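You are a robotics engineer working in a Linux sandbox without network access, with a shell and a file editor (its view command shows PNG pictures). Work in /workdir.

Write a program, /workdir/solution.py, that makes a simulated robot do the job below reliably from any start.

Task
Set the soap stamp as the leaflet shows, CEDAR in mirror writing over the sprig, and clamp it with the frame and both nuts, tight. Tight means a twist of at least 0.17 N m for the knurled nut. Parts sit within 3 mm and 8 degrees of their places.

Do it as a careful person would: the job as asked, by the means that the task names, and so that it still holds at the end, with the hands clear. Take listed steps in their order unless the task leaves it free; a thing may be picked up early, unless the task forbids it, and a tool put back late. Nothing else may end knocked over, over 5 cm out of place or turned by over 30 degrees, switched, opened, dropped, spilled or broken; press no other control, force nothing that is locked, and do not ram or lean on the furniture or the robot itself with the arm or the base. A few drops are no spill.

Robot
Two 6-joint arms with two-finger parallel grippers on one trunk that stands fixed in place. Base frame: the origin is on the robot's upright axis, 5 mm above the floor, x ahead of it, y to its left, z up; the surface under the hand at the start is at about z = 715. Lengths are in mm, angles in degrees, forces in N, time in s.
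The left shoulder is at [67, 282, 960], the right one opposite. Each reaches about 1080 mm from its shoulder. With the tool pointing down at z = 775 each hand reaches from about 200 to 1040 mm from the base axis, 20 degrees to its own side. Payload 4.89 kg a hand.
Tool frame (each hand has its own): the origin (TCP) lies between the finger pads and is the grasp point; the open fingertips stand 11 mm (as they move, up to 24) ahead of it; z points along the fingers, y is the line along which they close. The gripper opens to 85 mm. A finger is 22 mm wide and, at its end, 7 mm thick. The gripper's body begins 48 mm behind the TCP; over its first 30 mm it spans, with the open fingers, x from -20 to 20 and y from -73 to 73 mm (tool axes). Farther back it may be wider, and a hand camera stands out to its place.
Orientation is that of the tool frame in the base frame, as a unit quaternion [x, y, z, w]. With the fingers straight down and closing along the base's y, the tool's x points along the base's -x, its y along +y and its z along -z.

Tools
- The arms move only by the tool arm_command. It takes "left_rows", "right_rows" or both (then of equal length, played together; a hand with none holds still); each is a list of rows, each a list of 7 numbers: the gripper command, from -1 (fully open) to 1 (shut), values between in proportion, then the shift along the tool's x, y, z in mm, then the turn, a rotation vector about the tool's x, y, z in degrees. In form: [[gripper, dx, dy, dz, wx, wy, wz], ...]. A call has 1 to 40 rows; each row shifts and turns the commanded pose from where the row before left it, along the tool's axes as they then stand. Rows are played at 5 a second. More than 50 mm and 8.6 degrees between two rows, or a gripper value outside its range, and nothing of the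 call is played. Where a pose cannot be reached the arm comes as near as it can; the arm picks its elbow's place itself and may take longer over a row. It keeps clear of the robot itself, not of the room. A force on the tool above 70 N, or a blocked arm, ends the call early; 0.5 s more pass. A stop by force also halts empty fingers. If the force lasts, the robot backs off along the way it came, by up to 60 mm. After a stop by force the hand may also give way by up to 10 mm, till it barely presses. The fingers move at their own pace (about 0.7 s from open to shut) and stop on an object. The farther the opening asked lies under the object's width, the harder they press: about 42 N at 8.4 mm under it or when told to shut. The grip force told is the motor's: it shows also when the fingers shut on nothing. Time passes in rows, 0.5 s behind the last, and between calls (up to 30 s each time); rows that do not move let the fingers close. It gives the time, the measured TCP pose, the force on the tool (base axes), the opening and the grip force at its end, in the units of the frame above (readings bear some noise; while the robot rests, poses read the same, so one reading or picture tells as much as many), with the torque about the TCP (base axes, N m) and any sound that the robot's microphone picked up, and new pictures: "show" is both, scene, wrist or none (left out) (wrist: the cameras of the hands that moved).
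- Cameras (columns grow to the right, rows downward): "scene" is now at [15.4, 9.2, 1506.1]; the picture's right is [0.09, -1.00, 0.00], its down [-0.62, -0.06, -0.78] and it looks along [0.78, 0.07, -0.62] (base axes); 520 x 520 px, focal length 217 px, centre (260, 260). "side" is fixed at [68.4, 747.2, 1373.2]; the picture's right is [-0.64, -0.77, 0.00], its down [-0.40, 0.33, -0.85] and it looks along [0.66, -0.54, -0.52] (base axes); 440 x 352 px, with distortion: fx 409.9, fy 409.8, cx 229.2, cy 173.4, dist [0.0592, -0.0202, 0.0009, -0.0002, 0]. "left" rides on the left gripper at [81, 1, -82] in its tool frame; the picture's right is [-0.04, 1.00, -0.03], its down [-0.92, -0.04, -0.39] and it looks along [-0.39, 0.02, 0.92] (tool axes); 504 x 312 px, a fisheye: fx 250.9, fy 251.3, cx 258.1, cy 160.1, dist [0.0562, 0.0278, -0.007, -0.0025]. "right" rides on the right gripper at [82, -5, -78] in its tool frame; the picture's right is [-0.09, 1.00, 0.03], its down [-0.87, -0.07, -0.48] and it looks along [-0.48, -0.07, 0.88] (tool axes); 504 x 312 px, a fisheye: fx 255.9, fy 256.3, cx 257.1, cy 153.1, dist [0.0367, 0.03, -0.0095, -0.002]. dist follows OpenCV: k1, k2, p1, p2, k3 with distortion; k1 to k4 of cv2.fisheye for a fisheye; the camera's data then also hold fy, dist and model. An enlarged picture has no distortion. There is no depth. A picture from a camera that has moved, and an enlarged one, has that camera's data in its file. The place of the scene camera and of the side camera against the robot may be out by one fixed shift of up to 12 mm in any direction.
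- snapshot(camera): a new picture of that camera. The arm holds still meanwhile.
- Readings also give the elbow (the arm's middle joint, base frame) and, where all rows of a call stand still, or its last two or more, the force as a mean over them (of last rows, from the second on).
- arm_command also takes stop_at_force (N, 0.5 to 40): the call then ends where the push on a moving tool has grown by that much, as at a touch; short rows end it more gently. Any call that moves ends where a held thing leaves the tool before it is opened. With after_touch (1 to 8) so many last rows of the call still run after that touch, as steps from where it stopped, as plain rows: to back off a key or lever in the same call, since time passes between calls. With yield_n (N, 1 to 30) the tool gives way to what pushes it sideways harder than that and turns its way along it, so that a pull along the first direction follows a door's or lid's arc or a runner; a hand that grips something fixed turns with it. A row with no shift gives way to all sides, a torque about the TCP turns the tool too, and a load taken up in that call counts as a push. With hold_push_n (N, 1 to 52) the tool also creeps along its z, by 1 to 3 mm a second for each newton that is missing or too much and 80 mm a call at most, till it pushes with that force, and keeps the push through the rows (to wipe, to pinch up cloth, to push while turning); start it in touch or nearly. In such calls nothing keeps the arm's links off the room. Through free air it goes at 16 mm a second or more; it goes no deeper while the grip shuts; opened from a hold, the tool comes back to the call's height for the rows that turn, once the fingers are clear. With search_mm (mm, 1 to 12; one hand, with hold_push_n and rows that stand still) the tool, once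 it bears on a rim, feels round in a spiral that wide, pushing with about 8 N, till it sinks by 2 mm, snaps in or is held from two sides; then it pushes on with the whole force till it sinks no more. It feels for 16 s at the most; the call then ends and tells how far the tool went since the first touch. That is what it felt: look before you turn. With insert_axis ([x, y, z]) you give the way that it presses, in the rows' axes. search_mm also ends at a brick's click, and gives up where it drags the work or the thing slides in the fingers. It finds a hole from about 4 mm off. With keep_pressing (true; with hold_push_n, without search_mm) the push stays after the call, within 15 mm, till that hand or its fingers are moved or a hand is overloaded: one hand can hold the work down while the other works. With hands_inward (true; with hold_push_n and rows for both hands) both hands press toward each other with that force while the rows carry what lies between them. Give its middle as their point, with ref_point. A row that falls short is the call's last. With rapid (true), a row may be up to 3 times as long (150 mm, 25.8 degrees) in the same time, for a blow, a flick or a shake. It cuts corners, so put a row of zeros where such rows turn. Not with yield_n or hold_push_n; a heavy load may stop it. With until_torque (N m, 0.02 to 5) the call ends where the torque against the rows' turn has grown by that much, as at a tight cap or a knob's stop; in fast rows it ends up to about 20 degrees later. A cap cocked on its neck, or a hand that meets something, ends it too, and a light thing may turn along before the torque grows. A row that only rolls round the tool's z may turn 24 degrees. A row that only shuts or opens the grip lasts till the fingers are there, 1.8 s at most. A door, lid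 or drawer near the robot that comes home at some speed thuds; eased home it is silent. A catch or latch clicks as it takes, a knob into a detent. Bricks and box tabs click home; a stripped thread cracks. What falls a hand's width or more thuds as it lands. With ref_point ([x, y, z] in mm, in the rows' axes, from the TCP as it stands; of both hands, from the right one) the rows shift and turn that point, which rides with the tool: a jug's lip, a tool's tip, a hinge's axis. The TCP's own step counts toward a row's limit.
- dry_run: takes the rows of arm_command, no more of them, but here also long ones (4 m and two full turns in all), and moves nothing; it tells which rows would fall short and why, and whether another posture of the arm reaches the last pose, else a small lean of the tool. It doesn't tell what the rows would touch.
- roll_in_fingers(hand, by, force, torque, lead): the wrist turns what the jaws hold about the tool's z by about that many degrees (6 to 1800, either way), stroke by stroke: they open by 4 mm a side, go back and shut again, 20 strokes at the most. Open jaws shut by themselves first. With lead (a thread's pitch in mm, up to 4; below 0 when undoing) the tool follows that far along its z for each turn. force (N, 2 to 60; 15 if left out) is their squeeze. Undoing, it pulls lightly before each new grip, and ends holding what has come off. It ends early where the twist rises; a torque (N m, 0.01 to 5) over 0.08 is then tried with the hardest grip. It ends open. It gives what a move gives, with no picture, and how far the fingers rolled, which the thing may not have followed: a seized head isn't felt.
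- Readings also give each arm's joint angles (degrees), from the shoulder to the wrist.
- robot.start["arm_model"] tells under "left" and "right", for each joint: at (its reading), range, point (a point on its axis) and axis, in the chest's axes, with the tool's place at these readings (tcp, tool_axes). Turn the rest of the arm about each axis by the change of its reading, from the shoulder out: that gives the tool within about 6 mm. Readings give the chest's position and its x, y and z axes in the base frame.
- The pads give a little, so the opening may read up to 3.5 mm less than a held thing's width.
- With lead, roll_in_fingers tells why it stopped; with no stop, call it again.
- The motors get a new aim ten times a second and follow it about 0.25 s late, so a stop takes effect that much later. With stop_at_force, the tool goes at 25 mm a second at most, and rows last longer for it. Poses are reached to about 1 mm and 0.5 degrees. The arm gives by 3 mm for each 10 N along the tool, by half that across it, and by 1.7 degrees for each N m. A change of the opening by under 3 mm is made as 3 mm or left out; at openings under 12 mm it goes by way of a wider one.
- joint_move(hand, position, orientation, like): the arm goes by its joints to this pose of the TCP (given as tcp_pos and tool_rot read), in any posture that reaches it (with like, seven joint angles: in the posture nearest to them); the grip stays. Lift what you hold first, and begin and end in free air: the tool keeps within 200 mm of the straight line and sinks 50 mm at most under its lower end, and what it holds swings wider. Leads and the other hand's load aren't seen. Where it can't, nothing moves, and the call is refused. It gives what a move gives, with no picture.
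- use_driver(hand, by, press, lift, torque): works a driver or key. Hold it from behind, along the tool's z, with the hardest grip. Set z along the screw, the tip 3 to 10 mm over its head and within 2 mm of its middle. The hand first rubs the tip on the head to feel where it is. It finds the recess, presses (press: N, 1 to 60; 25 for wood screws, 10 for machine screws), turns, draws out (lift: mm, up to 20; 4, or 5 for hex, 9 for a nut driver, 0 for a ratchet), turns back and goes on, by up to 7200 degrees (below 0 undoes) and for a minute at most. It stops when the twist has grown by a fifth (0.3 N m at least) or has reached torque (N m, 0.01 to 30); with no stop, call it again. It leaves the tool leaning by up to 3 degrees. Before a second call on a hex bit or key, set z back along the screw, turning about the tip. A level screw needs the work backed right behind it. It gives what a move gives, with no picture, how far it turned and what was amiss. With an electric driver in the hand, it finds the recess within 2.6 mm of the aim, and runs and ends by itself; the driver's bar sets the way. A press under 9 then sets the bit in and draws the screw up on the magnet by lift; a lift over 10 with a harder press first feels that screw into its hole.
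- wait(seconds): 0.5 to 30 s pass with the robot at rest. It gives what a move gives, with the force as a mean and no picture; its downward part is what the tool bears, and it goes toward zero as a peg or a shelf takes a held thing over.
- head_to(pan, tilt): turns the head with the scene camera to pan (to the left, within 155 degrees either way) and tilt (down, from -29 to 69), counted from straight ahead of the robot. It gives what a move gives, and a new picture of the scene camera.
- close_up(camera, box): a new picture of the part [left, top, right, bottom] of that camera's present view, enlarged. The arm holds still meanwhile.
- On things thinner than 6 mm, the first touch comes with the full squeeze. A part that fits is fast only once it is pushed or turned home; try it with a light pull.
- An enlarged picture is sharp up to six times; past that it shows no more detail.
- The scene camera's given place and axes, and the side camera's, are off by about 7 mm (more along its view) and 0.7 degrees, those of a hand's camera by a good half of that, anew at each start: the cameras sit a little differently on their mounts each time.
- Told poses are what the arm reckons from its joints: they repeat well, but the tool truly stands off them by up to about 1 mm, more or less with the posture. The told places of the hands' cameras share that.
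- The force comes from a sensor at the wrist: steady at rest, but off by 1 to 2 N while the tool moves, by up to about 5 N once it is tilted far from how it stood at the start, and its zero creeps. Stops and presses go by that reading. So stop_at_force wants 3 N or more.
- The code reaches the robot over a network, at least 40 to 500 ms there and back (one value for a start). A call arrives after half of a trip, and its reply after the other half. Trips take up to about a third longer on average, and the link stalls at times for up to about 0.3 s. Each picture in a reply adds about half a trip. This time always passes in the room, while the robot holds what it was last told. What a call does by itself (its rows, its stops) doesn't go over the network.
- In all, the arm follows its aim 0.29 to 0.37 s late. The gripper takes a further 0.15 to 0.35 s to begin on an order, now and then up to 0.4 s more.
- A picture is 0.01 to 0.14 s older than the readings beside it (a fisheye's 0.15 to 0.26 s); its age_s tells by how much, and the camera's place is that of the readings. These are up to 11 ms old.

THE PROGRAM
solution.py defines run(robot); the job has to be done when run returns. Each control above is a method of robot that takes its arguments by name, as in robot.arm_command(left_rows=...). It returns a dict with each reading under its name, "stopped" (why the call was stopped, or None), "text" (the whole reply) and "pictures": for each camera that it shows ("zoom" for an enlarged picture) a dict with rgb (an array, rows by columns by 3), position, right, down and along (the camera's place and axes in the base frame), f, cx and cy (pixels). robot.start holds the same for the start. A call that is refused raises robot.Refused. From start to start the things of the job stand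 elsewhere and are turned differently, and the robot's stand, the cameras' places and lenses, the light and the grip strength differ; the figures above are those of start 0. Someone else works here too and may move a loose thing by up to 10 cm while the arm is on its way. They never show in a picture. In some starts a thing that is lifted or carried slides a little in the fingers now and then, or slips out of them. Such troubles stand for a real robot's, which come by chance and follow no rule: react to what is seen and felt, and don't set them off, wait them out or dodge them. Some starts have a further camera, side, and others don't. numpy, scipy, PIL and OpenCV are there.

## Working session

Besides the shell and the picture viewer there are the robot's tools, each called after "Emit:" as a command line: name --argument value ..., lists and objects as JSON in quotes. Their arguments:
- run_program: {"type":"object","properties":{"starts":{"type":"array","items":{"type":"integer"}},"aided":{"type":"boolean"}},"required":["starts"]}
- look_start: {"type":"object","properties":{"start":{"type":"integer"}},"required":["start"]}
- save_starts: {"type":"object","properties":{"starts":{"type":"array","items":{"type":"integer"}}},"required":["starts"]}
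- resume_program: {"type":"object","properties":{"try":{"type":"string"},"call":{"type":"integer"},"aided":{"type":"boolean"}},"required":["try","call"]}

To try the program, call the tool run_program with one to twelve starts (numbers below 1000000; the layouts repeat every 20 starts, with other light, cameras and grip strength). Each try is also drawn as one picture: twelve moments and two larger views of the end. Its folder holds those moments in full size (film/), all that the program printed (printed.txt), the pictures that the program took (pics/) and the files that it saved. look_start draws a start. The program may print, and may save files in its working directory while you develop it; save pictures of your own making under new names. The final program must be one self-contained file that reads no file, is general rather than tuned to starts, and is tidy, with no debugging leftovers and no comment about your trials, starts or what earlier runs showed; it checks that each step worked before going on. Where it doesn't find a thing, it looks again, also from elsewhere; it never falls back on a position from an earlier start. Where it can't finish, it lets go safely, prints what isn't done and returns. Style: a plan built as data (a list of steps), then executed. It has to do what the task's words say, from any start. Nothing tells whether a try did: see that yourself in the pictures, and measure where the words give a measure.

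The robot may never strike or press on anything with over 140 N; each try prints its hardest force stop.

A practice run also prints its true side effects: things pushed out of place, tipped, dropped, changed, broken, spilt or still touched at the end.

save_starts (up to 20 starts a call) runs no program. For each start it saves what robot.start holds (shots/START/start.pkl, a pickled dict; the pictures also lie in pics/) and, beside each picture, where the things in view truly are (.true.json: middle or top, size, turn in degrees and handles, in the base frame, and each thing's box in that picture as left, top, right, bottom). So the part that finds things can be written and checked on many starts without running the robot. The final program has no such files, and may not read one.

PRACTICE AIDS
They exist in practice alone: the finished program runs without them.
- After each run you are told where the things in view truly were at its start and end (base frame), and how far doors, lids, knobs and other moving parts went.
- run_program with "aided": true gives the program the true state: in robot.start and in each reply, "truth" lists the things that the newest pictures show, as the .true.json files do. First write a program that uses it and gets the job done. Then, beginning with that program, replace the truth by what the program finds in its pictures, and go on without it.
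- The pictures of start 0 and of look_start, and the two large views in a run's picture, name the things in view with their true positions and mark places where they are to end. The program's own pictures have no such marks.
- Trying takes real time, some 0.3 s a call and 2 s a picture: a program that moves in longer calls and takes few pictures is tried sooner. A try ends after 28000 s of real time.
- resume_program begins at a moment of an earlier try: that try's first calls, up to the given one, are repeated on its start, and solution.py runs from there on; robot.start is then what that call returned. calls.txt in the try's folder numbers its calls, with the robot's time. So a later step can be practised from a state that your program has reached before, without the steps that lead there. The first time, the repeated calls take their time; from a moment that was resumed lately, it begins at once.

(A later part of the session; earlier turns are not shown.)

```bash
cd /workdir && cat src/d_vision.py src/e_arm.py
```

```text
# ---------------------------------------------------------------- pictures

DIRECTIONS = 12


def camera_pose(picture):
    axes = np.column_stack([picture["right"], picture["down"], picture["along"]])
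    return pose(Rotation.from_matrix(axes).as_matrix(), picture["position"])


def picture_box(lens, camera, points, margin):
    """The part of a camera's full picture that shows the points and a margin around them."""
    seen = np.atleast_2d(apply(inverse(camera), points))
    flat = seen[:, :2] / np.maximum(seen[:, 2:], 20)
    low, high = flat.min(0), flat.max(0)
    half = (high - low).max() / 2 + margin / max(seen[:, 2].mean(), 20)
    rim = (low + high) / 2 + half * np.array([[-1, 0], [1, 0], [0, -1], [0, 1]])
    if lens.get("model") == "fisheye":
        rim = cv2.fisheye.distortPoints(rim[None], np.eye(3), np.array(lens["dist"], float))[0]
    rim = rim * lens["f"] + [lens["cx"], lens["cy"]]
    size = np.array(lens["rgb"].shape[1::-1])
    return np.r_[np.clip(rim.min(0), 0, size - 30), np.clip(rim.max(0), 30, size)].tolist()


def blur(image, sigma):
    return cv2.GaussianBlur(image, (0, 0), sigma)


def sample(image, pixels, how=cv2.INTER_LINEAR):
    pixels = pixels.astype(np.float32)
    return cv2.remap(image, pixels[..., 0], pixels[..., 1], how, borderMode=cv2.BORDER_CONSTANT)


def slopes(image):
    return [cv2.Scharr(image, -1, *order, scale=1 / 32) for order in ((1, 0), (0, 1))]


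def evidence(strength):
    """Maps an edge's strength, in units of the grain, to a vote between 0 and 1."""
    return 1 - np.exp(-np.maximum(strength - 0.7, 0) / 3)


class View:
    """An enlarged, undistorted picture with the pose of its camera."""

    def __init__(self, picture, camera_error):
        self.told = camera_pose(picture)
        self.camera = self.told @ camera_error
        self.focal, self.centre = picture["f"], np.array([picture["cx"], picture["cy"]])
        self.rgb = blur(picture["rgb"].astype(np.float32), 0.7)
        self.size = np.array(self.rgb.shape[1::-1])
        red, green, blue = np.moveaxis(self.rgb, 2, 0)
        grey = (red + green + blue) / 3
        light = blur(grey, 4)[..., None] + 40
        opponents = np.dstack([grey, red - green, green - blue])
        fine = [slope / light for slope in slopes(opponents)]
        grain = np.median(np.hypot(*fine), axis=(0, 1)) + np.float32([0.004, 0.002, 0.002])
        self.slopes = [slope / grain for slope in fine]
        self.shading = length(np.hypot(*slopes(blur(opponents, 3.5))) / light / grain)
        self.maps = {}

    @property
    def eye(self):
        return self.camera[:3, 3]

    def pixels(self, seen):
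        return seen[..., :2] / np.maximum(seen[..., 2:], 1) * self.focal + self.centre

    def project(self, points):
        return self.pixels(apply(inverse(self.camera), points))

    def shows(self, pixels, border=4):
        return ((pixels > border) & (pixels < self.size - 1 - border)).all(-1)

    def magnification(self, point):
        return self.focal / max(apply(inverse(self.camera), point)[2], 20)

    def trace(self, edges, in_camera):
        """Pixels and unit normals of edge samples."""
        pixels = self.pixels(apply(in_camera, edges[:, :3]))
        ahead = self.pixels(apply(in_camera, edges[:, :3] + 0.1 * edges[:, 3:]))
        return pixels, unit(ahead - pixels)[:, ::-1] * [1, -1]

    def nearest_edges(self, pixels, normals, reach):
        """For each sample, the offset along its normal to the likeliest edge, and that edge's vote."""
        offsets = np.arange(-2.5 * reach - 1, 2.5 * reach + 1.1, max(0.25, reach / 20))
        spots = pixels[:, None] + offsets[None, :, None] * normals[:, None]
        along = normals[:, None, ::-1] * [1, -1]
        across, down = (sum(sample(slope, spots + step * along, cv2.INTER_CUBIC) for step in (-2, 0, 2)) / 3
                        for slope in self.slopes)
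        strength = crispness(across, down, normals[:, None, None, 0], normals[:, None, None, 1],
                             sample(self.shading, spots))
        peak = (strength >= np.roll(strength, 1, 1)) & (strength > np.roll(strength, -1, 1))
        merit = peak * np.maximum(strength, 0) ** 0.6 * np.exp(-0.5 * (offsets / reach) ** 2)
        best = merit.argmax(1)
        return offsets[best], evidence((strength * peak)[np.arange(len(best)), best])

    def edge_maps(self, cell):
        """Votes for an edge of each direction nearby, on a grid of cells so many pixels wide."""
        if cell in self.maps:
            return self.maps[cell]
        maps = []
        spread = cv2.getStructuringElement(cv2.MORPH_ELLIPSE, (2 * int(cell * 0.7) + 1,) * 2)
        for angle in np.arange(DIRECTIONS, dtype=np.float32) * np.pi / DIRECTIONS:
            votes = blur(evidence(crispness(*self.slopes, np.cos(angle), np.sin(angle), self.shading)), 1)
            votes = cv2.resize(cv2.dilate(votes, spread), None, fx=1 / cell, fy=1 / cell,
                               interpolation=cv2.INTER_AREA)
            maps.append(blur(votes, 0.7) - 0.8 * blur(votes, 4))
        return self.maps.setdefault(cell, np.array(maps, np.float32))

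    def brass(self, zoom):
        """How much each pixel looks like brass: yellower than its surroundings and near sharp edges."""
        yellow, blue = self.rgb[..., :2].min(2), self.rgb[..., 2]
        tint = np.clip(80 + 160 * (yellow - blue) / (yellow + 12), 0, 255)
        around = cv2.medianBlur(tint.astype(np.uint8), 2 * int(30 * zoom) + 1)
        sharp = blur(evidence(length(np.hypot(*self.slopes)) - self.shading), 5 * zoom)
        return np.clip((tint - around) / 40, 0, 1) * np.clip((sharp - 0.1) / 0.2, 0, 1)


def crispness(across, down, cos, sin, shading):
    """Strength of a sharp edge with the given normal; soft shadows and wood grain count for little."""
    return length(across * cos + down * sin) - 0.8 * length(across * sin - down * cos) - 0.8 * shading


class Glints:
    """A map over the table of the brass that one view shows and that nothing known explains."""
    CELL, HALF = 2.0, np.array([680, 400])

    def __init__(self, view, table):
        self.table, self.eye = table, apply(inverse(table), view.eye)
        x, y = np.meshgrid(*(np.arange(-half, half, self.CELL) for half in self.HALF))
        ground = apply(table, np.dstack([x, y, 0 * x]))
        pixels = view.project(ground)
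        zoom = view.magnification(ground.reshape(-1, 3)[length(pixels - view.centre).argmin()])
        brass = sample(view.brass(min(zoom, 3)), pixels)
        bands = median_filter(brass, size=(1, 55))
        self.map = np.maximum(brass - bands, 0) * np.interp(y, [170, 210, 300], [1, 0.35, 0])

    def strike(self, points):
        """Strikes out what lies behind these points as the camera sees them."""
        rays = apply(inverse(self.table), points) - self.eye
        ground = self.eye + rays * self.eye[2] / np.maximum(-rays[:, 2:], 20)
        outline = cv2.convexHull(np.round((ground[:, :2] + self.HALF) / self.CELL).astype(np.int32))
        cv2.fillConvexPoly(self.map, outline, 0)
        cv2.polylines(self.map, [outline], True, 0, 5)

    def strongest(self):
        """The strength of the strongest glint, and points down the camera's ray to it."""
        _, strength, _, cell = cv2.minMaxLoc(cv2.GaussianBlur(self.map, (0, 0), 3.5, sigmaY=6))
        ground = np.r_[np.multiply(cell, self.CELL) - self.HALF, 0]
        return strength, apply(self.table, ground + np.outer(np.arange(100, 0, -1) / self.eye[2], self.eye - ground))


# ---------------------------------------------------------------- finding and fitting shapes

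def search(shape, views, attitudes, places, grain, keep, floor=0.0, cover=NOTHING):
    """Tries the shape in all attitudes at all places, which lie close together, but never under the floor.

    Gives the best (score, pose) pairs, one for each attitude at most.
    """
    middle = places.mean(0)
    prepared = []
    for view in views:
        cell = max(round(4 * grain * view.magnification(middle)) / 4, 1.0)
        spots = (view.project(places) + 0.5) / cell - 0.5
        corner = np.floor(spots.min(0))
        columns, rows = np.round(spots - corner).astype(int).T
        size = (rows.max() + 1, columns.max() + 1)
        padded = np.pad(view.edge_maps(cell), ((0, 0), (size[0],) * 2, (size[1],) * 2))
        windows = np.lib.stride_tricks.sliding_window_view(padded, size, axis=(1, 2))
        prepared.append((view, cell, corner + size[::-1], windows, rows * size[1] + columns))
    found = []
    for attitude in attitudes:
        at = shift(*middle) @ attitude
        total = np.minimum(places[:, 2] + (shape.points @ attitude[2, :3]).min() - floor, 0)
        for view, cell, corner, windows, spots in prepared:
            pixels, normals = view.trace(shape.visible(at, view, cover), inverse(view.camera) @ at)
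            columns, rows = np.round((pixels - view.project(middle)) / cell + corner).astype(int).T
            direction = np.round(heading(normals.T) / 180 * DIRECTIONS).astype(int) % DIRECTIONS
            votes = windows[direction, np.clip(rows, 0, windows.shape[1] - 1),
                            np.clip(columns, 0, windows.shape[2] - 1)]
            total = total + votes.mean(0).ravel()[spots] / len(views)
        found.append((total.max(), shift(*places[total.argmax()]) @ attitude))
    return sorted(found, key=lambda item: -item[0])[:keep]


def grid(middle, reach, step):
    axes = [np.arange(-(r // step), r // step + 1) * step for r in reach]
    return np.stack(np.meshgrid(*axes), -1).reshape(-1, 3) + middle


def adjust(views, edges_in, in_camera, spreads, reaches):
    """Pull edge samples onto the pictures' edges by varying some parameters around zero.

    edges_in(values, view) gives the visible samples and in_camera(values, view) their transform.
    Gives the values and, for each view, the share of the samples that lie on an edge.
    """
    spreads = np.array(spreads, float)
    values = np.zeros(len(spreads))
    probes = np.diag(np.minimum(spreads, 1) * 0.01)
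    for reach in reaches:
        system, wanted, shares = [np.diag(1 / spreads)], [-values / spreads], []
        for view in views:
            edges, transform = edges_in(values, view), in_camera(values, view)
            edges = edges[view.shows(view.trace(edges, transform)[0])]
            if len(edges) < 12:
                shares.append(0.0)
                continue
            pixels, normals = view.trace(edges, transform)
            width = max(reach * view.focal / apply(transform, edges[:, :3])[:, 2].mean(), 1.0)
            offsets, votes = view.nearest_edges(pixels, normals, width)
            shares.append(np.mean(votes * np.exp(-0.25 * (offsets / width) ** 2)))
            moved = [view.pixels(apply(in_camera(values + probe, view), edges[:, :3])) for probe in probes]
            jacobian = ((np.array(moved) - pixels) * normals).sum(2).T / probes.diagonal()
            weights = np.sqrt(votes / (1 + (1.5 * offsets / width) ** 2)) / width
            system.append(jacobian * weights[:, None])
            wanted.append(offsets * weights)
        values = values + np.linalg.lstsq(np.vstack(system), np.concatenate(wanted), rcond=None)[0]
    return values, np.array(shares)


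def narrowing(first, last=0.35):
    return [*np.geomspace(first, last, int(np.log(first / last) * 4) + 2), last, last]


def fit(shape, at, views, reach, spreads=(10, 10, 10, 20, 20, 20), cover=NOTHING, axes=np.eye(4)):
    """Refine a pose; spreads tell how far it may be off along and about the given axes.

    Gives the pose and the share of its edges that the pictures confirm.
    """
    pivot = pose(axes[:3, :3], at[:3, 3])
    rest = inverse(pivot) @ at
    values, shares = adjust(views, lambda v, view: shape.visible(pivot @ nudge(v) @ rest, view, cover),
                            lambda v, view: inverse(view.camera) @ pivot @ nudge(v) @ rest,
                            spreads, narrowing(reach))
    return pivot @ nudge(values) @ rest, shares.mean()


def locate(shapes, views, attitudes, places, grain, keep=4, floor=0.0, **options):
    """The thing that matches the views best among these shapes, and the share of its edges seen."""
    fits = [(shape, *fit(shape, at, views, 1.2 * grain, **options)) for shape in shapes
            for _, at in search(shape, views, attitudes or RESTS[shape.kind], places, grain, keep, floor)]
    shape, at, share = max(fits, key=lambda item: item[2])
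    return Thing(shape, at), share


def scan(shape, view, attitudes, middles, reach, grain):
    """The best (score, pose) within reach of each of the middles that the view shows, best first."""
    found = [search(shape, [view], attitudes, grid(middle, (reach, reach, 0), 0.8 * grain), grain, 1)[0]
             for middle in middles if view.shows(view.project(middle))]
    return sorted(found, key=lambda item: -item[0])


def turns(tips, step):
    """Attitudes made of each tipped pose and all turns about the upright within its period."""
    return [turn(z=angle) @ tip for tip, period in tips for angle in range(0, period, step)]


BLOCK_RESTS = turns([(turn(), 180), (turn(x=180), 180), (turn(y=90), 360), (turn(x=98), 360),
                     (turn(y=18), 360), (turn(x=18), 360), (turn(x=78), 360), (turn(y=72), 360),
                     (turn(y=108), 360)], 6)
RESTS = {"letter": BLOCK_RESTS, "sprig": BLOCK_RESTS,
         "nut": turns([(turn(), 1), (turn(x=90), 180), (turn(x=18), 360), (turn(x=40), 360)], 10),
         "frame": turns([(turn(), 180), (turn(y=5), 360), (turn(x=12), 360)], 2)}
ANY_WAY = [pose(axes) for axes in Rotation.random(5000, random_state=0).as_matrix()]


def around(at, spread, step):
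    """Level attitudes whose heading lies near that of a pose."""
    return [turn(z=heading(at[:3, 0]) + angle) for angle in np.arange(-spread, spread + 1, step)]


def settled(thing):
    """The thing's pose with the noise taken out where it lies flat; a nut's y is made level."""
    at = thing.at.copy()
    upright = np.abs(at[2, :3]).argmax()
    axis = at[:3, upright] * np.sign(at[2, upright])
    if axis[2] > np.cos(np.radians(1 if thing.shape.kind == "frame" else 3)):
        at[:3, :3] = turn(*np.degrees(np.cross(axis, UP)))[:3, :3] @ at[:3, :3]
    if thing.shape.kind in ("nut", "frame") and at[2, 2] < 0:
        at = at @ turn(x=180)
    return at @ turn(z=heading(at[2])) if thing.shape.kind == "nut" else at


def sign_match(name, at, scale, views, reach):
    """How well the marks on a block's face agree with a sign, from -1 to 1, and at which pose near this one."""
    cell, border = 0.2, round(reach / 0.2)
    half = np.array([112, 32] if name == "sprig" else [29, 42])
    face = grid([0, 0, FACE / cell], (*half + border, 0), 1).reshape(*2 * (half[::-1] + border) + 1, 3) * cell
    matches = []
    for view in views:
        eye = unit(apply(inverse(at), view.eye))
        drawn = np.zeros(2 * half[::-1] + 1, np.float32)
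        for rise in np.linspace(0, RELIEF - FACE, 4):
            strokes = [(stroke - rise * eye[:2] / max(eye[2], 0.3)) / cell + half for stroke in SIGNS[name]]
            cv2.polylines(drawn, [stroke.round().astype(np.int32) for stroke in strokes], False, 1,
                          6 if name == "sprig" else 10)
        seen = sample(view.rgb, view.project(apply(at, face * scale)))
        yellow = seen[..., :2].mean(2) - 0.8 * seen[..., 2]
        matches.append(-cv2.matchTemplate(yellow, blur(drawn, 1.5), cv2.TM_CCOEFF_NORMED))
    _, match, _, corner = cv2.minMaxLoc(np.mean(matches, 0))
    return match, at @ shift(*np.subtract(corner, border) * cell * scale)


def read_sign(block, scale, views, reach=0.2):
    """The block with its name and turned the right way round, where its sign is clear; else as it is."""
    names = ["sprig"] if block.shape.kind == "sprig" else [seat.name for seat in ROW]
    readings = sorted(((*sign_match(name, block.at @ turn(z=angle), scale, views, reach), name)
                       for name in names for angle in (0, 180)), key=lambda reading: -reading[0])
    match, at, name = readings[0]
    clear = tilt(at) < 45 and match > max(0.55, readings[1][0] + 0.04)
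    return Thing(block.shape, at, name) if clear else block


def refit_held(part, scale, views, tool, fingers):
    """The pose of a held part, which may have slid between the pads, and the share of its edges seen."""
    def merit(result):
        marks = sign_match(part.name, result[0], scale, views[-1:], 0.6)[0] if part.name in SIGNS else 0
        return result[1] + 0.3 * marks - 0.005 * length(difference(part.at, result[0]))

    attitudes = [turn(*angle * tool[:3, 1]) @ pose(part.at[:3, :3]) for angle in range(-16, 17, 2)]
    places = apply(pose(tool[:3, :3], part.place), grid([0, 0, 2], (8, 1, 9), 0.5))
    starts = [shift(z=sag) @ part.at for sag in (0, -3, -6)]
    starts += [at for _, at in search(part.shape, views, attitudes, places, 1.2, 6, cover=fingers)]
    return max((fit(part.shape, at, views, 1.5, (2, 1, 2, 0.1, 2, 0.2), fingers, tool) for at in starts), key=merit)


def calibrate(sightings, height=None):
    """Solves a hand camera's mounting error, the holder's pose and its scale from views of the holder.

    The sighting that agrees least is left out. The height, where given, is the one felt by touch.
    """
    guess = levelled(sightings[0][1].at)
    lift, firmness = (0, 0.01) if height is None else (height - guess[2, 3], 100)

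    def unpack(values):
        return nudge(values[:6]), guess @ nudge([*values[6:9], 0, 0, values[9]]), 1 + values[10]

    def misfit(values, chosen):
        error, holder, scale = unpack(values)
        seen = [view.pixels(apply(inverse(view.told @ error) @ holder, HOLDER.points * scale))
                - view.project(thing.points) for view, thing in chosen]
        return np.r_[np.ravel(seen) / 6, values[:3] / 3, values[3:6] / 0.4, (values[8] - lift) * firmness]

    solutions = [least_squares(misfit, np.zeros(11), args=(chosen,))
                 for chosen in itertools.combinations(sightings, len(sightings) - 1)]
    best = min(solutions, key=lambda solution: solution.cost)
    if best.cost > 60:
        raise Mishap("the views of the holder disagree")
    return unpack(best.x)

# ---------------------------------------------------------------- arms

def fingertip(gap):
    """How far the fingertips stand ahead of the TCP at this opening."""
    return np.sqrt(53.5 ** 2 - (gap / 2 - 7) ** 2) - 29.2


@cache
def hand_spheres(gap):
    """Spheres (x, y, z, radius) in the tool frame that outline the gripper."""
    tip, half = fingertip(gap), gap / 2
    finger = [(x, half + y, tip - z, 0) for x in (-11, -5.5, 0, 5.5, 11) for y in (0, 7)
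              for z in (0, 6, 12, 20, 28, 37)]
    finger += [(x, half + 13.5, tip - z, 0) for x in (-7, 0, 7) for z in (9, 16, 24, 32)]
    finger += [(0, half + 9, tip - 46, 14), (0, half + 24, tip - 48, 12),
               (0, half / 2 + 38, tip - 72, 14), (0, 48 + half / 4, -80, 16),
               (0, half / 2 + 12, -55, 20)]
    finger = np.array(finger, float)
    body = [(0, 0, -68, 20), (-40, 0, -100, 24)] + [(0, 0, z, 45) for z in range(-120, -280, -30)]
    return np.vstack([finger, finger * [1, -1, 1, 1], body])


class Arm:
    """One arm with its gripper and its hand camera. Its load is a thing in the tool frame."""

    def __init__(self, robot, side):
        self.robot, self.side = robot, side
        self.opening = FULL_OPENING
        self.load = None
        self.read(robot.start)
        self.aim = self.tool
        self.lens = robot.start["pictures"][side]
        self.mount = inverse(self.tool) @ camera_pose(self.lens)
        self.camera_error = np.eye(4)
        model = robot.start["arm_model"][side]
        points, axes = np.array(model["point"]), np.array(model["axis"])
        flat = points - np.outer(points @ axes[1], axes[1])
        self.base = points[0] + robot.start["chest position"]
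        self.span = length(flat[3] - flat[1]) + length(flat[4] - flat[3])
        self.aside = (points[5] - points[0]) @ axes[1]
        self.wrist_link = abs((points[6] - points[5]) @ axes[5])
        self.hand_link = abs((np.array(model["tcp"]) - points[5]) @ axes[6])
        outward = np.sign(self.base[1])
        self.rest = shift(400, outward * 600, 950) @ turn(z=outward * 40) @ DOWN

    def read(self, reply):
        rotation = Rotation.from_quat(reply[self.side + "_tool_rot"])
        self.tool = pose(rotation.as_matrix(), reply[self.side + "_tcp_pos"])
        self.gap = reply[self.side + "_finger_gap"]
        self.elbow = np.array(reply[self.side + "_elbow"], float)
        return reply

    def posture(self, tool):
        """For one tool pose or many: swing, pitch, side lean and roll; the reach to spare; the wrist's place."""
        x, y, z, place = np.moveaxis(tool[..., :3, :], -1, 0)
        pivot = place - self.hand_link * z - self.base
        radius = np.maximum(length(pivot[..., :2]), abs(self.aside) + 1)
        swing = np.arctan2(pivot[..., 1], pivot[..., 0]) - np.arcsin(self.aside / radius)
        ahead = np.stack([np.cos(swing), np.sin(swing), 0 * swing], -1)
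        across = np.cross(UP, ahead)
        pitch = np.arctan2(-dot(ahead, z), -z[..., 2])
        lean, roll = np.arcsin(np.clip(dot(across, z), -1, 1)), np.arctan2(-dot(across, x), dot(across, y))
        wrist = pivot - self.wrist_link * (np.cos(pitch)[..., None] * ahead - np.sin(pitch)[..., None] * UP)
        spare = self.span - length(wrist - self.aside * across)
        return np.degrees([swing, pitch, lean, roll]), spare, self.base + wrist

    def strain(self, tool):
        """How awkward one tool pose or each of many is; infinite where it is out of reach."""
        (_, _, _, roll), spare, _ = self.posture(tool)
        slant = 180 - tilt(tool)
        strain = slant / 100 + (slant / 70) ** 2 + 4 / (np.abs(spare) + 2) + 0.1 * (roll / 160) ** 2
        return np.where((slant < 66) & (spare > SPARE_REACH) & (spare < 560) & (np.abs(roll) < 164), strain, np.inf)

    def spheres(self, tool, gap):
        """Spheres in the base frame that outline gripper, camera and wrist."""
        local = np.vstack([hand_spheres(gap), [*apply(self.mount, [0, 0, -16]), 24]])
        angles, _, wrist = self.posture(tool)
        across = turn(z=angles[0])[:3, 1] * self.aside
        joints = [[*(wrist - part * across), 62] for part in (0, 0.5, 1)]
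        return np.vstack([np.c_[apply(tool, local[:, :3]), local[:, 3]], joints])

    def outline(self, tool):
        """The spheres of the hand as it is now, with the thing that it holds."""
        carried = apply(tool, self.load.points[::3]) if self.load else np.zeros((0, 3))
        return np.vstack([self.spheres(tool, max(self.gap, self.opening)), np.pad(carried, ((0, 0), (0, 1)))])

    def bulk(self):
        """A solid that encloses hand and forearm as they stand now."""
        spheres = self.spheres(self.tool, self.gap)
        forearm = np.c_[np.linspace(spheres[-1, :3], self.elbow, 6), np.full(6, 60)]
        return sum((box(radius, radius, radius).moved(shift(*middle))
                    for *middle, radius in np.vstack([spheres, forearm]) if radius), NOTHING)

    def fingers(self):
        """The solid of the fingers as they stand now."""
        tip, half = fingertip(self.gap), self.gap / 2
        pad = (tip - 38, tip + 0.5)
        finger = (box(11.5, (half - 0.3, half + 7.5), pad) + box(8, (half, half + 14), (tip - 70, tip - 7))
                  + box(19, (half + 3, half + 36), (tip - 90, tip - 42)))
        return (finger + finger.moved(turn(z=180))).moved(self.tool)

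    def swing_path(self, start, end):
        """Poses from one pose to another that keep the wrist in range and the tool in reach."""
        first, last = self.posture(start)[0], self.posture(end)[0]
        count = int(max(length(end[:3, 3] - start[:3, 3]) / 40, np.abs(last - first).sum() / 8)) + 1
        path = []
        for part in np.arange(1, count) / count:
            swing, pitch, lean, roll = first + part * (last - first)
            tool = (shift(*(start + part * (end - start))[:3, 3]) @ turn(z=swing) @ turn(y=pitch)
                    @ turn(x=lean) @ turn(z=roll) @ DOWN)
            path.append(self.within_reach(tool))
        return path + [end]

    def within_reach(self, tool):
        angles, spare, _ = self.posture(tool)
        return shift(*turn(z=angles[0])[:3, 0] * min(0.0, spare - SPARE_REACH)) @ tool

    def rows(self, path, stride, pause):
        """The rows along a path. They start from the last aim, drawn a little toward the noisy reading."""
        off = difference(self.aim, self.tool)
        start = self.aim @ nudge(off * (0.3 if length(off) < 4 else 1))
        rows, grip = [], 1 - 2 * self.opening / FULL_OPENING
        for end in path:
            step = difference(start, end)
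            count = int(max(length(step[:3]) / stride, length(step[3:]) / 8.4)) + 1
            for done in range(count):
                axes = turn(*step[3:] * done / count)[:3, :3]
                rows.append([grip, *(axes.T @ step[:3] / count), *(step[3:] / count)])
            start = self.aim = end
        return np.array(rows + [[grip, 0, 0, 0, 0, 0, 0]] * pause).tolist()

    def follow(self, path, stride=45, pause=2, **options):
        """Moves through the poses and stands still for some rows. Tells why it stopped early, if it did."""
        rows = self.rows(path, stride, pause)
        for first in range(0, len(rows), 40):
            reply = self.read(self.robot.arm_command(**{self.side + "_rows": rows[first:first + 40]}, **options))
            if reply["stopped"]:
                self.aim = self.tool
                if self.load and "left the tool" in reply["stopped"]:
                    self.lose_load()
                return reply["stopped"]
        return None

    def lose_load(self):
        kind, self.load = self.load.shape.kind, None
        raise Mishap(f"the {kind} slipped out of the fingers")

    def screw(self, angle):
        """Turns the nut between the fingers down its thread, by this angle at most. Tells whether it is tight."""
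        reply = self.read(self.robot.roll_in_fingers(hand=self.side, by=angle, force=20, torque=TWIST, lead=PITCH))
        self.aim, self.opening = self.tool, self.gap
        return "torque asked" in (reply["stopped"] or "")

    def set_fingers(self, opening):
        self.opening = float(np.clip(opening, 0, FULL_OPENING))
        self.follow([], pause=6)

    def open_wide(self):
        if self.opening < FULL_OPENING:
            self.set_fingers(FULL_OPENING)

    def camera_at(self, tool):
        return tool @ self.mount @ self.camera_error

    def close_up(self, points, margin):
        """An enlarged picture of the hand camera that shows the points and a margin around them."""
        part = picture_box(self.lens, self.camera_at(self.tool), points, margin)
        picture = self.robot.close_up(camera=self.side, box=part)["pictures"]["zoom"]
        self.tool = camera_pose(picture) @ inverse(self.mount)
        return View(picture, self.camera_error)

    def viewpoint(self, target, bearing, slant, distance):
        """The tool pose from which the camera looks at the target, slanted from the upright."""
        own_slant = np.degrees(np.arcsin(-self.mount[0, 2]))
        axes = turn(z=bearing) @ DOWN @ turn(y=own_slant - slant)
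        return shift(*(target - apply(self.camera_at(axes), [0, 0, distance]))) @ axes


class Head:
    """The scene camera."""

    def __init__(self, robot):
        self.robot, self.lens, self.camera_error = robot, robot.start["pictures"]["scene"], np.eye(4)

    def face(self, point):
        ray = point - self.lens["position"]
        dip = np.degrees(np.arctan2(-ray[2], length(ray[:2])))
        self.lens = self.robot.head_to(pan=float(heading(ray)), tilt=float(dip))["pictures"]["scene"]

    def close_up(self, points, margin):
        part = picture_box(self.lens, camera_pose(self.lens) @ self.camera_error, points, margin)
        return View(self.robot.close_up(camera="scene", box=part)["pictures"]["zoom"], self.camera_error)
```

```bash
cd /workdir && cat src/f_bench.py src/g_grasp.py
```

```text
# ---------------------------------------------------------------- the bench

class Bench:
    """What is known of the bench, and the ways of looking at it and moving over it."""

    def __init__(self, robot):
        self.robot = robot
        self.arms = [Arm(robot, side) for side in ("left", "right")]
        self.head = Head(robot)
        self.table = shift(z=ROUGH_TABLE)
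        self.scale, self.shapes = 1.0, {}
        self.holder = self.board = self.leaflet = None
        self.loose, self.stamp = [], {}
        self.misses = []            # tool poses at which a grip has failed

    @property
    def parts(self):
        return [*self.stamp.values(), *self.loose]

    def things(self, without=None):
        return [thing for thing in (self.holder, self.board, self.leaflet, *self.parts)
                if thing not in (None, without)]

    def pose_of(self, seat):
        return self.holder.at @ shift(*np.multiply(seat.place, self.scale))

    def shape_of(self, seat):
        return self.shapes.get(seat.name, self.shapes["letter"])

    def other(self, arm):
        return self.arms[arm is self.arms[0]]

    def obstacles(self, without=None):
        """All solids: the table, the known things and the room taken by what stands behind the board."""
        ground = box(2000, 2000, (-100, 0))
        if self.board:
            ground += box((0, 800), (175, 500), (0, 50)) + box((0, 800), (200, 500), (0, 115))
        return ground.moved(self.table) + solid_of(self.things(without))

    def travel(self, arm, goal, alone=True):
        """Takes the tool to the goal over the lowest clear way, by default with the other arm parked."""
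        if alone:
            self.park(self.other(arm))
        solid, ways = self.obstacles() + self.other(arm).bulk(), []
        for height, back in ((70, 0), (95, 0), (120, 0), (150, 0), (190, 0), (190, 70), (250, 140)):
            first, last = (arm.within_reach(shift(-back, 0, max(self.table[2, 3] + height - end[2, 3], 0)) @ end)
                           for end in (arm.tool, goal))
            path = [first, *arm.swing_path(first, last)]
            ways.append((min(solid.clearance(arm.outline(tool)) for tool in path), path))
            if ways[-1][0] > (14 if arm.load else 45):
                break
        stopped = arm.follow(max(ways, key=lambda way: way[0])[1] + [goal], 30 if arm.load else 45, pause=3)
        if stopped:
            raise Mishap(f"the {arm.side} arm was stopped on its way ({stopped})")

    def park(self, *arms):
        for arm in arms:
            if length(arm.tool[:3, 3] - arm.rest[:3, 3]) > 30:
                self.travel(arm, arm.rest, alone=False)

    def nearest_arm(self, point):
        return min(self.arms, key=lambda arm: length(arm.base - point))

    def look(self, arm, target, margin, bearing=0, slant=25, distance=200, aside=0, alone=True):
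        """A view of the target from the wanted direction, or from the nearest one that is safe."""
        if alone:
            self.park(self.other(arm))
        ahead = heading(target - arm.base)
        aim = target + aside * turn(z=ahead)[:3, 1]
        solid = self.obstacles() + self.other(arm).bulk() + box(2000, 2000, (0, 50)).moved(self.table)
        for straighter, flatter, farther in sorted(itertools.product(range(4), range(5), range(6)), key=sum):
            tool = arm.viewpoint(aim, ahead + bearing * (1 - straighter / 4), slant + 8 * flatter,
                                 distance + 25 * farther)
            if arm.strain(tool) < 1.2 and solid.clearance(arm.outline(tool)) > 15:
                self.travel(arm, tool, alone)
                arm.open_wide()
                return arm.close_up(target, margin)
        raise Mishap("there is no safe place to look from")

    def find_holder(self):
        """Finds holder and leaflet roughly with the scene camera, turning the head where needed."""
        shapes = [HOLDER.scaled(scale) for scale in SCALES]
        for pan, distance in ((0, 800), (0, 600), (25, 750), (-25, 750)):
            middle = apply(turn(z=pan), [distance, 0, ROUGH_TABLE - TABLE])
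            self.head.face(middle)
            hits = scan(shapes[2], self.head.close_up(middle, 400), around(turn(z=-90), 45, 3),
                        grid(middle, (300, 400, 0), 100), 52, 2.5)
            for _, at in hits[:3]:
                self.holder, share = locate(shapes, [self.head.close_up(at[:3, 3], 150)], around(at, 4, 2),
                                            grid(at[:3, 3], (25, 15, 0), 1), 2, 1, spreads=(10, 10, 1, 1, 1, 3))
                if share > 0.6:
                    return self.lay_out()
        self.holder = None
        raise Mishap("the holder is not in sight")

    def lay_out(self):
        """Places board and table under the holder and finds the leaflet behind them."""
        level = levelled(self.holder.at)
        self.board = Thing(board_shape().scaled(self.scale), level)
        self.table = level @ shift(z=TABLE * self.scale)
        view = self.head.close_up(apply(self.table, [0, 200, 100]), 680)
        middles = apply(self.table, grid([0, 200, 0], (480, 60, 0), 60))
        self.leaflet = Thing(LEAFLET, scan(LEAFLET, view, around(level, 12, 3), middles, 36, 5)[0][1])
        self.leaflet.at, _ = fit(LEAFLET, self.leaflet.at, [view, self.head.close_up(self.leaflet.points, 30)], 6,
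                                 (20, 20, 0.01, 1, 0.01, 5), axes=level)

    def sight_holder(self, arm):
        """Views of the holder from all round, each with the holder as that view alone shows it."""
        sightings, at = [], self.holder.at
        for stand in ((0, 25, 290, 0), (-80, 25, 220, 0), (0, 42, 250, 100), (0, 12, 250, -100), (80, 25, 220, 0)):
            view = self.look(arm, at[:3, 3], 115 if sightings else 150, *stand)
            thing, share = locate([HOLDER.scaled(scale) for scale in SCALES], [view], around(at, 4, 1),
                                  grid(at[:3, 3], (45, 45, 0), 1), 2, 2, spreads=(10, 10, 20, 1, 1, 3))
            if share > 0.6:
                sightings.append((view, thing))
                at = sightings[0][1].at
        if len(sightings) < 4:
            raise Mishap(f"the {arm.side} camera does not show the holder well")
        return sightings

    def feel_holder(self, arm, at, scale):
        """The height of the holder's top, felt with shut fingers between a stud and the pockets."""
        spot = min(apply(at, np.array([[-52, 0, 0], [52, 0, 0]]) * scale), key=lambda point: length(point - arm.base))
        for lean in range(0, 40, 4):
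            axes = turn(z=heading(at[:3, 1])) @ turn(y=-lean) @ DOWN
            tool = shift(*spot) @ axes @ shift(x=-8 if lean else 0, z=-fingertip(0))
            if arm.posture(tool)[1] > 15:
                break
        arm.set_fingers(0)
        self.travel(arm, shift(z=22) @ tool)
        if not arm.follow([shift(z=-15) @ tool], stride=1.2, pause=0, stop_at_force=5):
            raise Mishap("the holder is not felt where it is seen")
        return arm.spheres(arm.tool, 0)[:, 2].min()

    def measure(self):
        """Measures the holder's pose and size and, by it, the errors of all three cameras."""
        self.park(*self.arms)
        self.find_holder()
        poses, scales = [], []
        for arm in self.arms:
            sightings = self.sight_holder(arm)
            height = self.feel_holder(arm, *calibrate(sightings)[1:])
            arm.camera_error, at, scale = calibrate(sightings, height)
            poses.append(at)
            scales.append(scale)
            self.scale = np.mean(scales)
            self.holder = Thing(HOLDER.scaled(self.scale), levelled(np.mean(poses, 0)))
        self.shapes = {shape.kind: shape.scaled(self.scale) for shape, _ in KIT}
        self.park(*self.arms)
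        self.correct_head()
        self.lay_out()

    def correct_head(self):
        holder, at = self.holder.shape, self.holder.at
        views = [self.head.close_up(apply(at, [x, 0, 0]), 200) for x in (0, -300, 300)]
        seen, _ = locate([holder], views[:1], around(at, 0, 1), grid(at[:3, 3], (60, 50, 0), 1), 2, 1,
                         spreads=(10, 10, 0.1, 0.1, 0.1, 1))
        rough = inverse(views[0].told) @ shift(*at[:3, 3] - seen.place) @ views[0].camera
        edges = np.vstack([holder.visible(at, views[0]), board_shape().scaled(self.scale).edges])
        values, _ = adjust(views, lambda v, view: edges, lambda v, view: inverse(view.told @ rough @ nudge(v)) @ at,
                           (15, 15, 15, 1, 1, 1), narrowing(4, 0.8))
        self.head.camera_error = rough @ nudge(values)

    def missing(self):
        """The kinds of part of which not all are found."""
        return [shape.kind for shape, count in KIT if sum(part.shape.kind == shape.kind for part in self.parts) < count]

    def inspect(self, spot, kinds):
        """Looks closely at a spot and notes the new part there, if there is one of these kinds."""
        arm, large = self.nearest_arm(spot), kinds == ["frame"]
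        views = [self.look(arm, spot, 125 if large else 58, bearing, slant, 250 if large else 200)
                 for bearing, slant in ((-60, 35), (0, 15), (60, 35))]
        places = grid(spot, (26, 26, 18), 1.2)
        places = places[solid_of(self.parts).near(spot, 50).distance(places) > 3]
        shapes = [self.shapes[kind] for kind in kinds]
        options = dict(floor=self.table[2, 3] - 4, cover=solid_of(self.parts).near(spot, 120))
        part, share = locate(shapes, views, None, places, 2.2 if large else 1.3, 6, **options)
        if 0.42 < share < 0.7:
            part, share = max((part, share), locate(shapes, views, ANY_WAY, places[::4], 2, 16, **options),
                              key=lambda item: item[1])
        part.at = settled(part)
        if part.shape.kind in ("letter", "sprig"):
            part = read_sign(part, self.scale, views)
        else:
            part.name = part.shape.kind
        if share < (0.55 if part.name in SIGNS else 0.64):
            return None
        self.loose.append(part)
        return part

    def overviews(self, by_hand):
        """Views that cover the table, from the head or from the hands."""
        if not by_hand:
            self.park(*self.arms)
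            return [self.head.close_up(apply(self.table, [x, -40, 0]), 215) for x in (-420, -140, 140, 420)]
        spots = apply(self.table, [[x, y, 0] for x in range(-440, 441, 220) for y in (-170, 70)])
        return [self.look(self.nearest_arm(spot), spot, 170, 0, 12, 330) for spot in spots]

    def in_reach(self, spot):
        return 330 < length((self.nearest_arm(spot).base - spot)[:2]) < 1100

    def find_frame(self, views):
        middles = apply(self.table, grid([0, -40, 26], (560, 240, 0), 80))
        hits = sorted((hit for view in views
                       for hit in scan(self.shapes["frame"], view, around(self.table, 88, 4), middles, 44, 2.5)),
                      key=lambda item: -item[0])
        for _, at in hits[:4]:
            if self.in_reach(at[:3, 3]) and self.inspect(at[:3, 3], ["frame"]):
                return

    def find_brass(self, views):
        maps = [Glints(view, self.table) for view in views]
        known, misses = [thing.points for thing in (self.leaflet, *self.parts) if thing.name != "frame"], 0
        while (kinds := [kind for kind in self.missing() if kind != "frame"]) and misses < 7:
            for glints, points in itertools.product(maps, known):
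                glints.strike(points)
            _, ray = max((glints.strongest() for glints in maps), key=lambda item: item[0])
            ground = box(2000, 2000, (-100, 0)).moved(self.table) + self.board.solid + self.holder.solid
            spot = ray[np.argmax(ground.distance(ray) < 14)]
            part = self.in_reach(spot) and self.inspect(spot, kinds)
            known = [part.points if part else grid(spot, (10, 10, 10), 10)]
            misses += not part

    def take_stock(self, by_hand):
        """Looks for all parts whose place is not known."""
        if self.missing():
            views = self.overviews(by_hand)
            if "frame" in self.missing():
                self.find_frame(views)
            self.find_brass(views)

    def anchor(self, view, cover):
        """Shifts a view's camera so that the holder appears where it is known to be, if the view shows it."""
        at, share = fit(self.holder.shape, self.holder.at, [view], 2.5, (1, 1, 0.2, 0.03, 0.03, 0.3), cover)
        if share > 0.55:
            view.camera = self.holder.at @ inverse(at) @ view.camera
        return view

    def seen_in(self, seat, views):
        """The part that the views show in a seat, if any. A nut may stand anywhere on its thread."""
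        shape, at = self.shape_of(seat), self.pose_of(seat)
        cover = solid_of([self.holder, *(part for other, part in self.stamp.items() if other != seat)])
        if seat.name in SIGNS:
            part = read_sign(Thing(shape, at), self.scale, views, reach=3)
        else:
            places = grid(at[:3, 3] + 4 * UP, (0, 0, 5), 0.5) if seat.name == "nut" else at[None, :3, 3]
            part, share = locate([shape], views, around(at, 0, 1), places, 1.3, 1,
                                 spreads=(2, 2, 2, 1, 1, 1), cover=cover)
            part.name = seat.name if share > 0.62 else None
        off = difference(at, part.at)
        high = STUD_TOP - POCKET if seat.name == "nut" else 1.5
        if part.name == seat.name and length(off[:2]) < 3.2 and -1.5 < off[2] < high and length(off[3:]) < 6:
            return part
        return None

    def check_stamp(self, arm):
        """Looks which seats are filled, and looks again from elsewhere where an expected part is not seen."""
        found = {}
        for stands in (((-45, 28), (45, 28)), ((-80, 15), (15, 22)), ((80, 15), (-15, 38))):
            views = [self.anchor(self.look(arm, self.holder.place + 10 * UP, 98, *stand, 215),
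                                 solid_of(self.stamp.values())) for stand in stands]
            for seat in (*ROW, SPRIG, FRAME, *NUTS.values()):
                if seat not in found and (part := self.seen_in(seat, views)):
                    found[seat] = part
            if set(self.stamp) <= set(found):
                break
        self.stamp = found


# ---------------------------------------------------------------- choosing a grip

LEANS = (0, 2, 5, 10, 16, 24, 32, 40, 50, 58, 66, 78, 90, 102, 114, 124, 135, 146, 160, 180)
SETTING_LEANS, SCREWING_LEANS = LEANS[:7], LEANS[:3]
SKEWS = (0, 5, 10, 16)
FULL_HOLD = {"letter": 170, "sprig": 170, "nut": 30, "frame": 140}      # square mm under a pad
RELEASE, DRAG = 8.0, 30.0


@dataclass(eq=False)
class Grip:
    """The tool's pose in a part's frame, the width held and how good a hold that is."""
    tool: np.ndarray
    width: float
    merit: float


@dataclass
class Move:
    arm: Arm
    grip: Grip
    opening: float
    goal: np.ndarray


def equivalents(shape, at):
    """The poses in which a part looks as it does in this one."""
    step = {"nut": 20, "frame": 180}.get(shape.kind, 360)
    sides = (turn(), turn(x=180)) if step < 360 else (turn(),)
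    return [at @ turn(z=angle) @ side for angle in range(0, 360, step) for side in sides]


def hand_axes(flip, lean, skew):
    """The tool's axes on a pair of faces. It leans about the closing line; a skew tips that line for more reach."""
    return turn(z=flip) @ turn(y=lean) @ DOWN @ turn(x=skew)


@cache
def grips(shape, faces, flip, lean, skew):
    """The grips on a pair of faces that hold enough of them and touch the part nowhere else."""
    axes, (half, spacing, height) = hand_axes(flip, lean, skew), faces.halves
    both = [grid([0, y, 0], (half - 0.25, 0, height - 0.25), 0.5) for y in (-spacing, spacing)]
    across, _, along = apply(inverse(axes), both).T
    hand = hand_spheres(2 * spacing + 0.6 + (2 * height + 6) * np.radians(abs(skew)))
    hand = np.vstack([hand + [x, 0, 2, 0] for x in (-2, 2)])
    sides = range(-60, 61, 10) if shape.kind == "frame" else range(-14, 15, 2)
    if shape.kind == "nut" and abs(lean) in SCREWING_LEANS:
        sides = [0]
    found = []
    for side in sides:
        covered = np.where(np.abs(across - side) < 11, along, 1e3)
        for depth in covered.min() + np.r_[2:9:0.75, 10:24:1.5]:
            hold = min(0.25 * np.sum(covered < min(depth, 100), 0).min() / FULL_HOLD[shape.kind], 1)
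            tool = faces.at @ axes @ shift(side, 0, depth - fingertip(2 * spacing))
            if hold > 0.25 and shape.solid.moved(inverse(tool)).clearance(hand) > 0:
                found.append(Grip(tool, 2 * spacing, 1.2 * hold - 0.02 * abs(side) - (hold < 0.33)))
    return found


def backed(tool, distance):
    """The tool drawn back upward, square to the line along which the fingers close."""
    return shift(*distance * unit(UP - tool[:3, 1] * tool[2, 1])) @ tool


def room(arm, tool, gaps, solid):
    """The least clearance of the hand at the tool pose with each gap, and on its way there with the last."""
    least = np.inf
    for distance, gap in [(0, gap) for gap in gaps] + [(12, gaps[-1]), (30, gaps[-1])]:
        least = min(least, solid.clearance(arm.spheres(backed(tool, distance), gap)))
        if least < 0:
            break
    return least


def tightness(clearance):
    return 0.6 / min(clearance, 6) - 0.1 if clearance > 0.5 else np.inf


def ways_to_move(arm, part, goals, slants):
    """All (merit, arm, grip, goal) by which the arm reaches the part and a goal, obstacles aside."""
    for faces, slant in itertools.product(part.shape.faces, slants):
        axes = faces.at @ hand_axes(*slant)
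        ends = goals[tilt(goals @ axes) > 114]
        if len(ends) and tilt(part.at @ axes) > 114 and (held := grips(part.shape, faces, *slant)):
            tools = np.array([grip.tool for grip in held])
            strains = arm.strain(part.at @ tools)[:, None] + arm.strain(ends @ tools[:, None])
            for grip, strain in zip(held, strains):
                yield from ((grip.merit - strain[end], arm, grip, ends[end]) for end in np.argsort(strain)[:4]
                            if np.isfinite(strain[end]))


def choose_move(bench, part, goals, leans, skew=0):
    """The best way to take a part and put it at one of the goals, or None."""
    solid = bench.obstacles(without=part)
    here, there = solid.near(part.place, 260), solid.near(goals[0][:3, 3], 260)

    @cache
    def approach(arm, grip):
        found = []
        for spare in (2, 4, 7):
            opening = grip.width + 2 * spare
            found.append((min(spare, room(arm, part.at @ grip.tool, (grip.width, opening), here)), opening))
            if found[-1][0] < 0.5:
                break
        return max(found)

    best, score = None, -np.inf
    slants = list(itertools.product((0, 180), {*leans, *np.negative(leans)}, {skew, -skew}))
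    ways = [way for arm in bench.arms for way in ways_to_move(arm, part, np.array(goals), slants)]
    for merit, arm, grip, goal in sorted(ways, key=lambda way: -way[0]):
        if merit <= score:
            break
        clearance, opening = approach(arm, grip)
        merit -= tightness(clearance) + sum(length(difference(miss, part.at @ grip.tool)) < 9 for miss in bench.misses)
        if merit > score:
            merit -= tightness(room(arm, goal @ grip.tool, (grip.width, grip.width + RELEASE), there))
        if merit > score:
            best, score = Move(arm, grip, opening, goal), merit
    return best


def choose_drag(bench, part):
    """An arm, a tool pose with the shut fingertips on top of a part, and a shift that takes the part into the open."""
    solid, points = bench.obstacles(without=part).near(part.place, 300), part.points
    top = np.r_[points[points[:, 2] > points[:, 2].max() - 4, :2].mean(0), points[:, 2].max()]
    halo = part.place + (points - part.place) * [2.5, 2.5, 1]

    def freedom(pull):
        swept = [solid.distance(points + 3 * UP + share * pull).min() for share in (0.1, 0.3, 0.6, 1)]
        return np.minimum(swept, 2).sum() + np.minimum(solid.distance(halo + 3 * UP + pull), 2).mean() - pull[0] / 900

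    pull = max((DRAG * turn(z=bearing)[:3, 0] for bearing in range(0, 360, 15)), key=freedom)

    def cost(way):
        arm, tool = way
        return max(arm.strain(at) + tightness(room(arm, at, (0,), solid)) for at in (tool, shift(*pull) @ tool))

    ways = [(arm, shift(*top) @ turn(y=-lean) @ turn(z=roll) @ DOWN @ shift(x=side, z=-fingertip(0)))
            for arm in bench.arms for lean in (0, 10, 20) for roll in range(0, 360, 20) for side in (0, 8)]
    if np.isinf(cost(best := min(ways, key=cost))):
        raise Mishap(f"the fingers do not get at the {part.shape.kind}")
    return *best, pull
```

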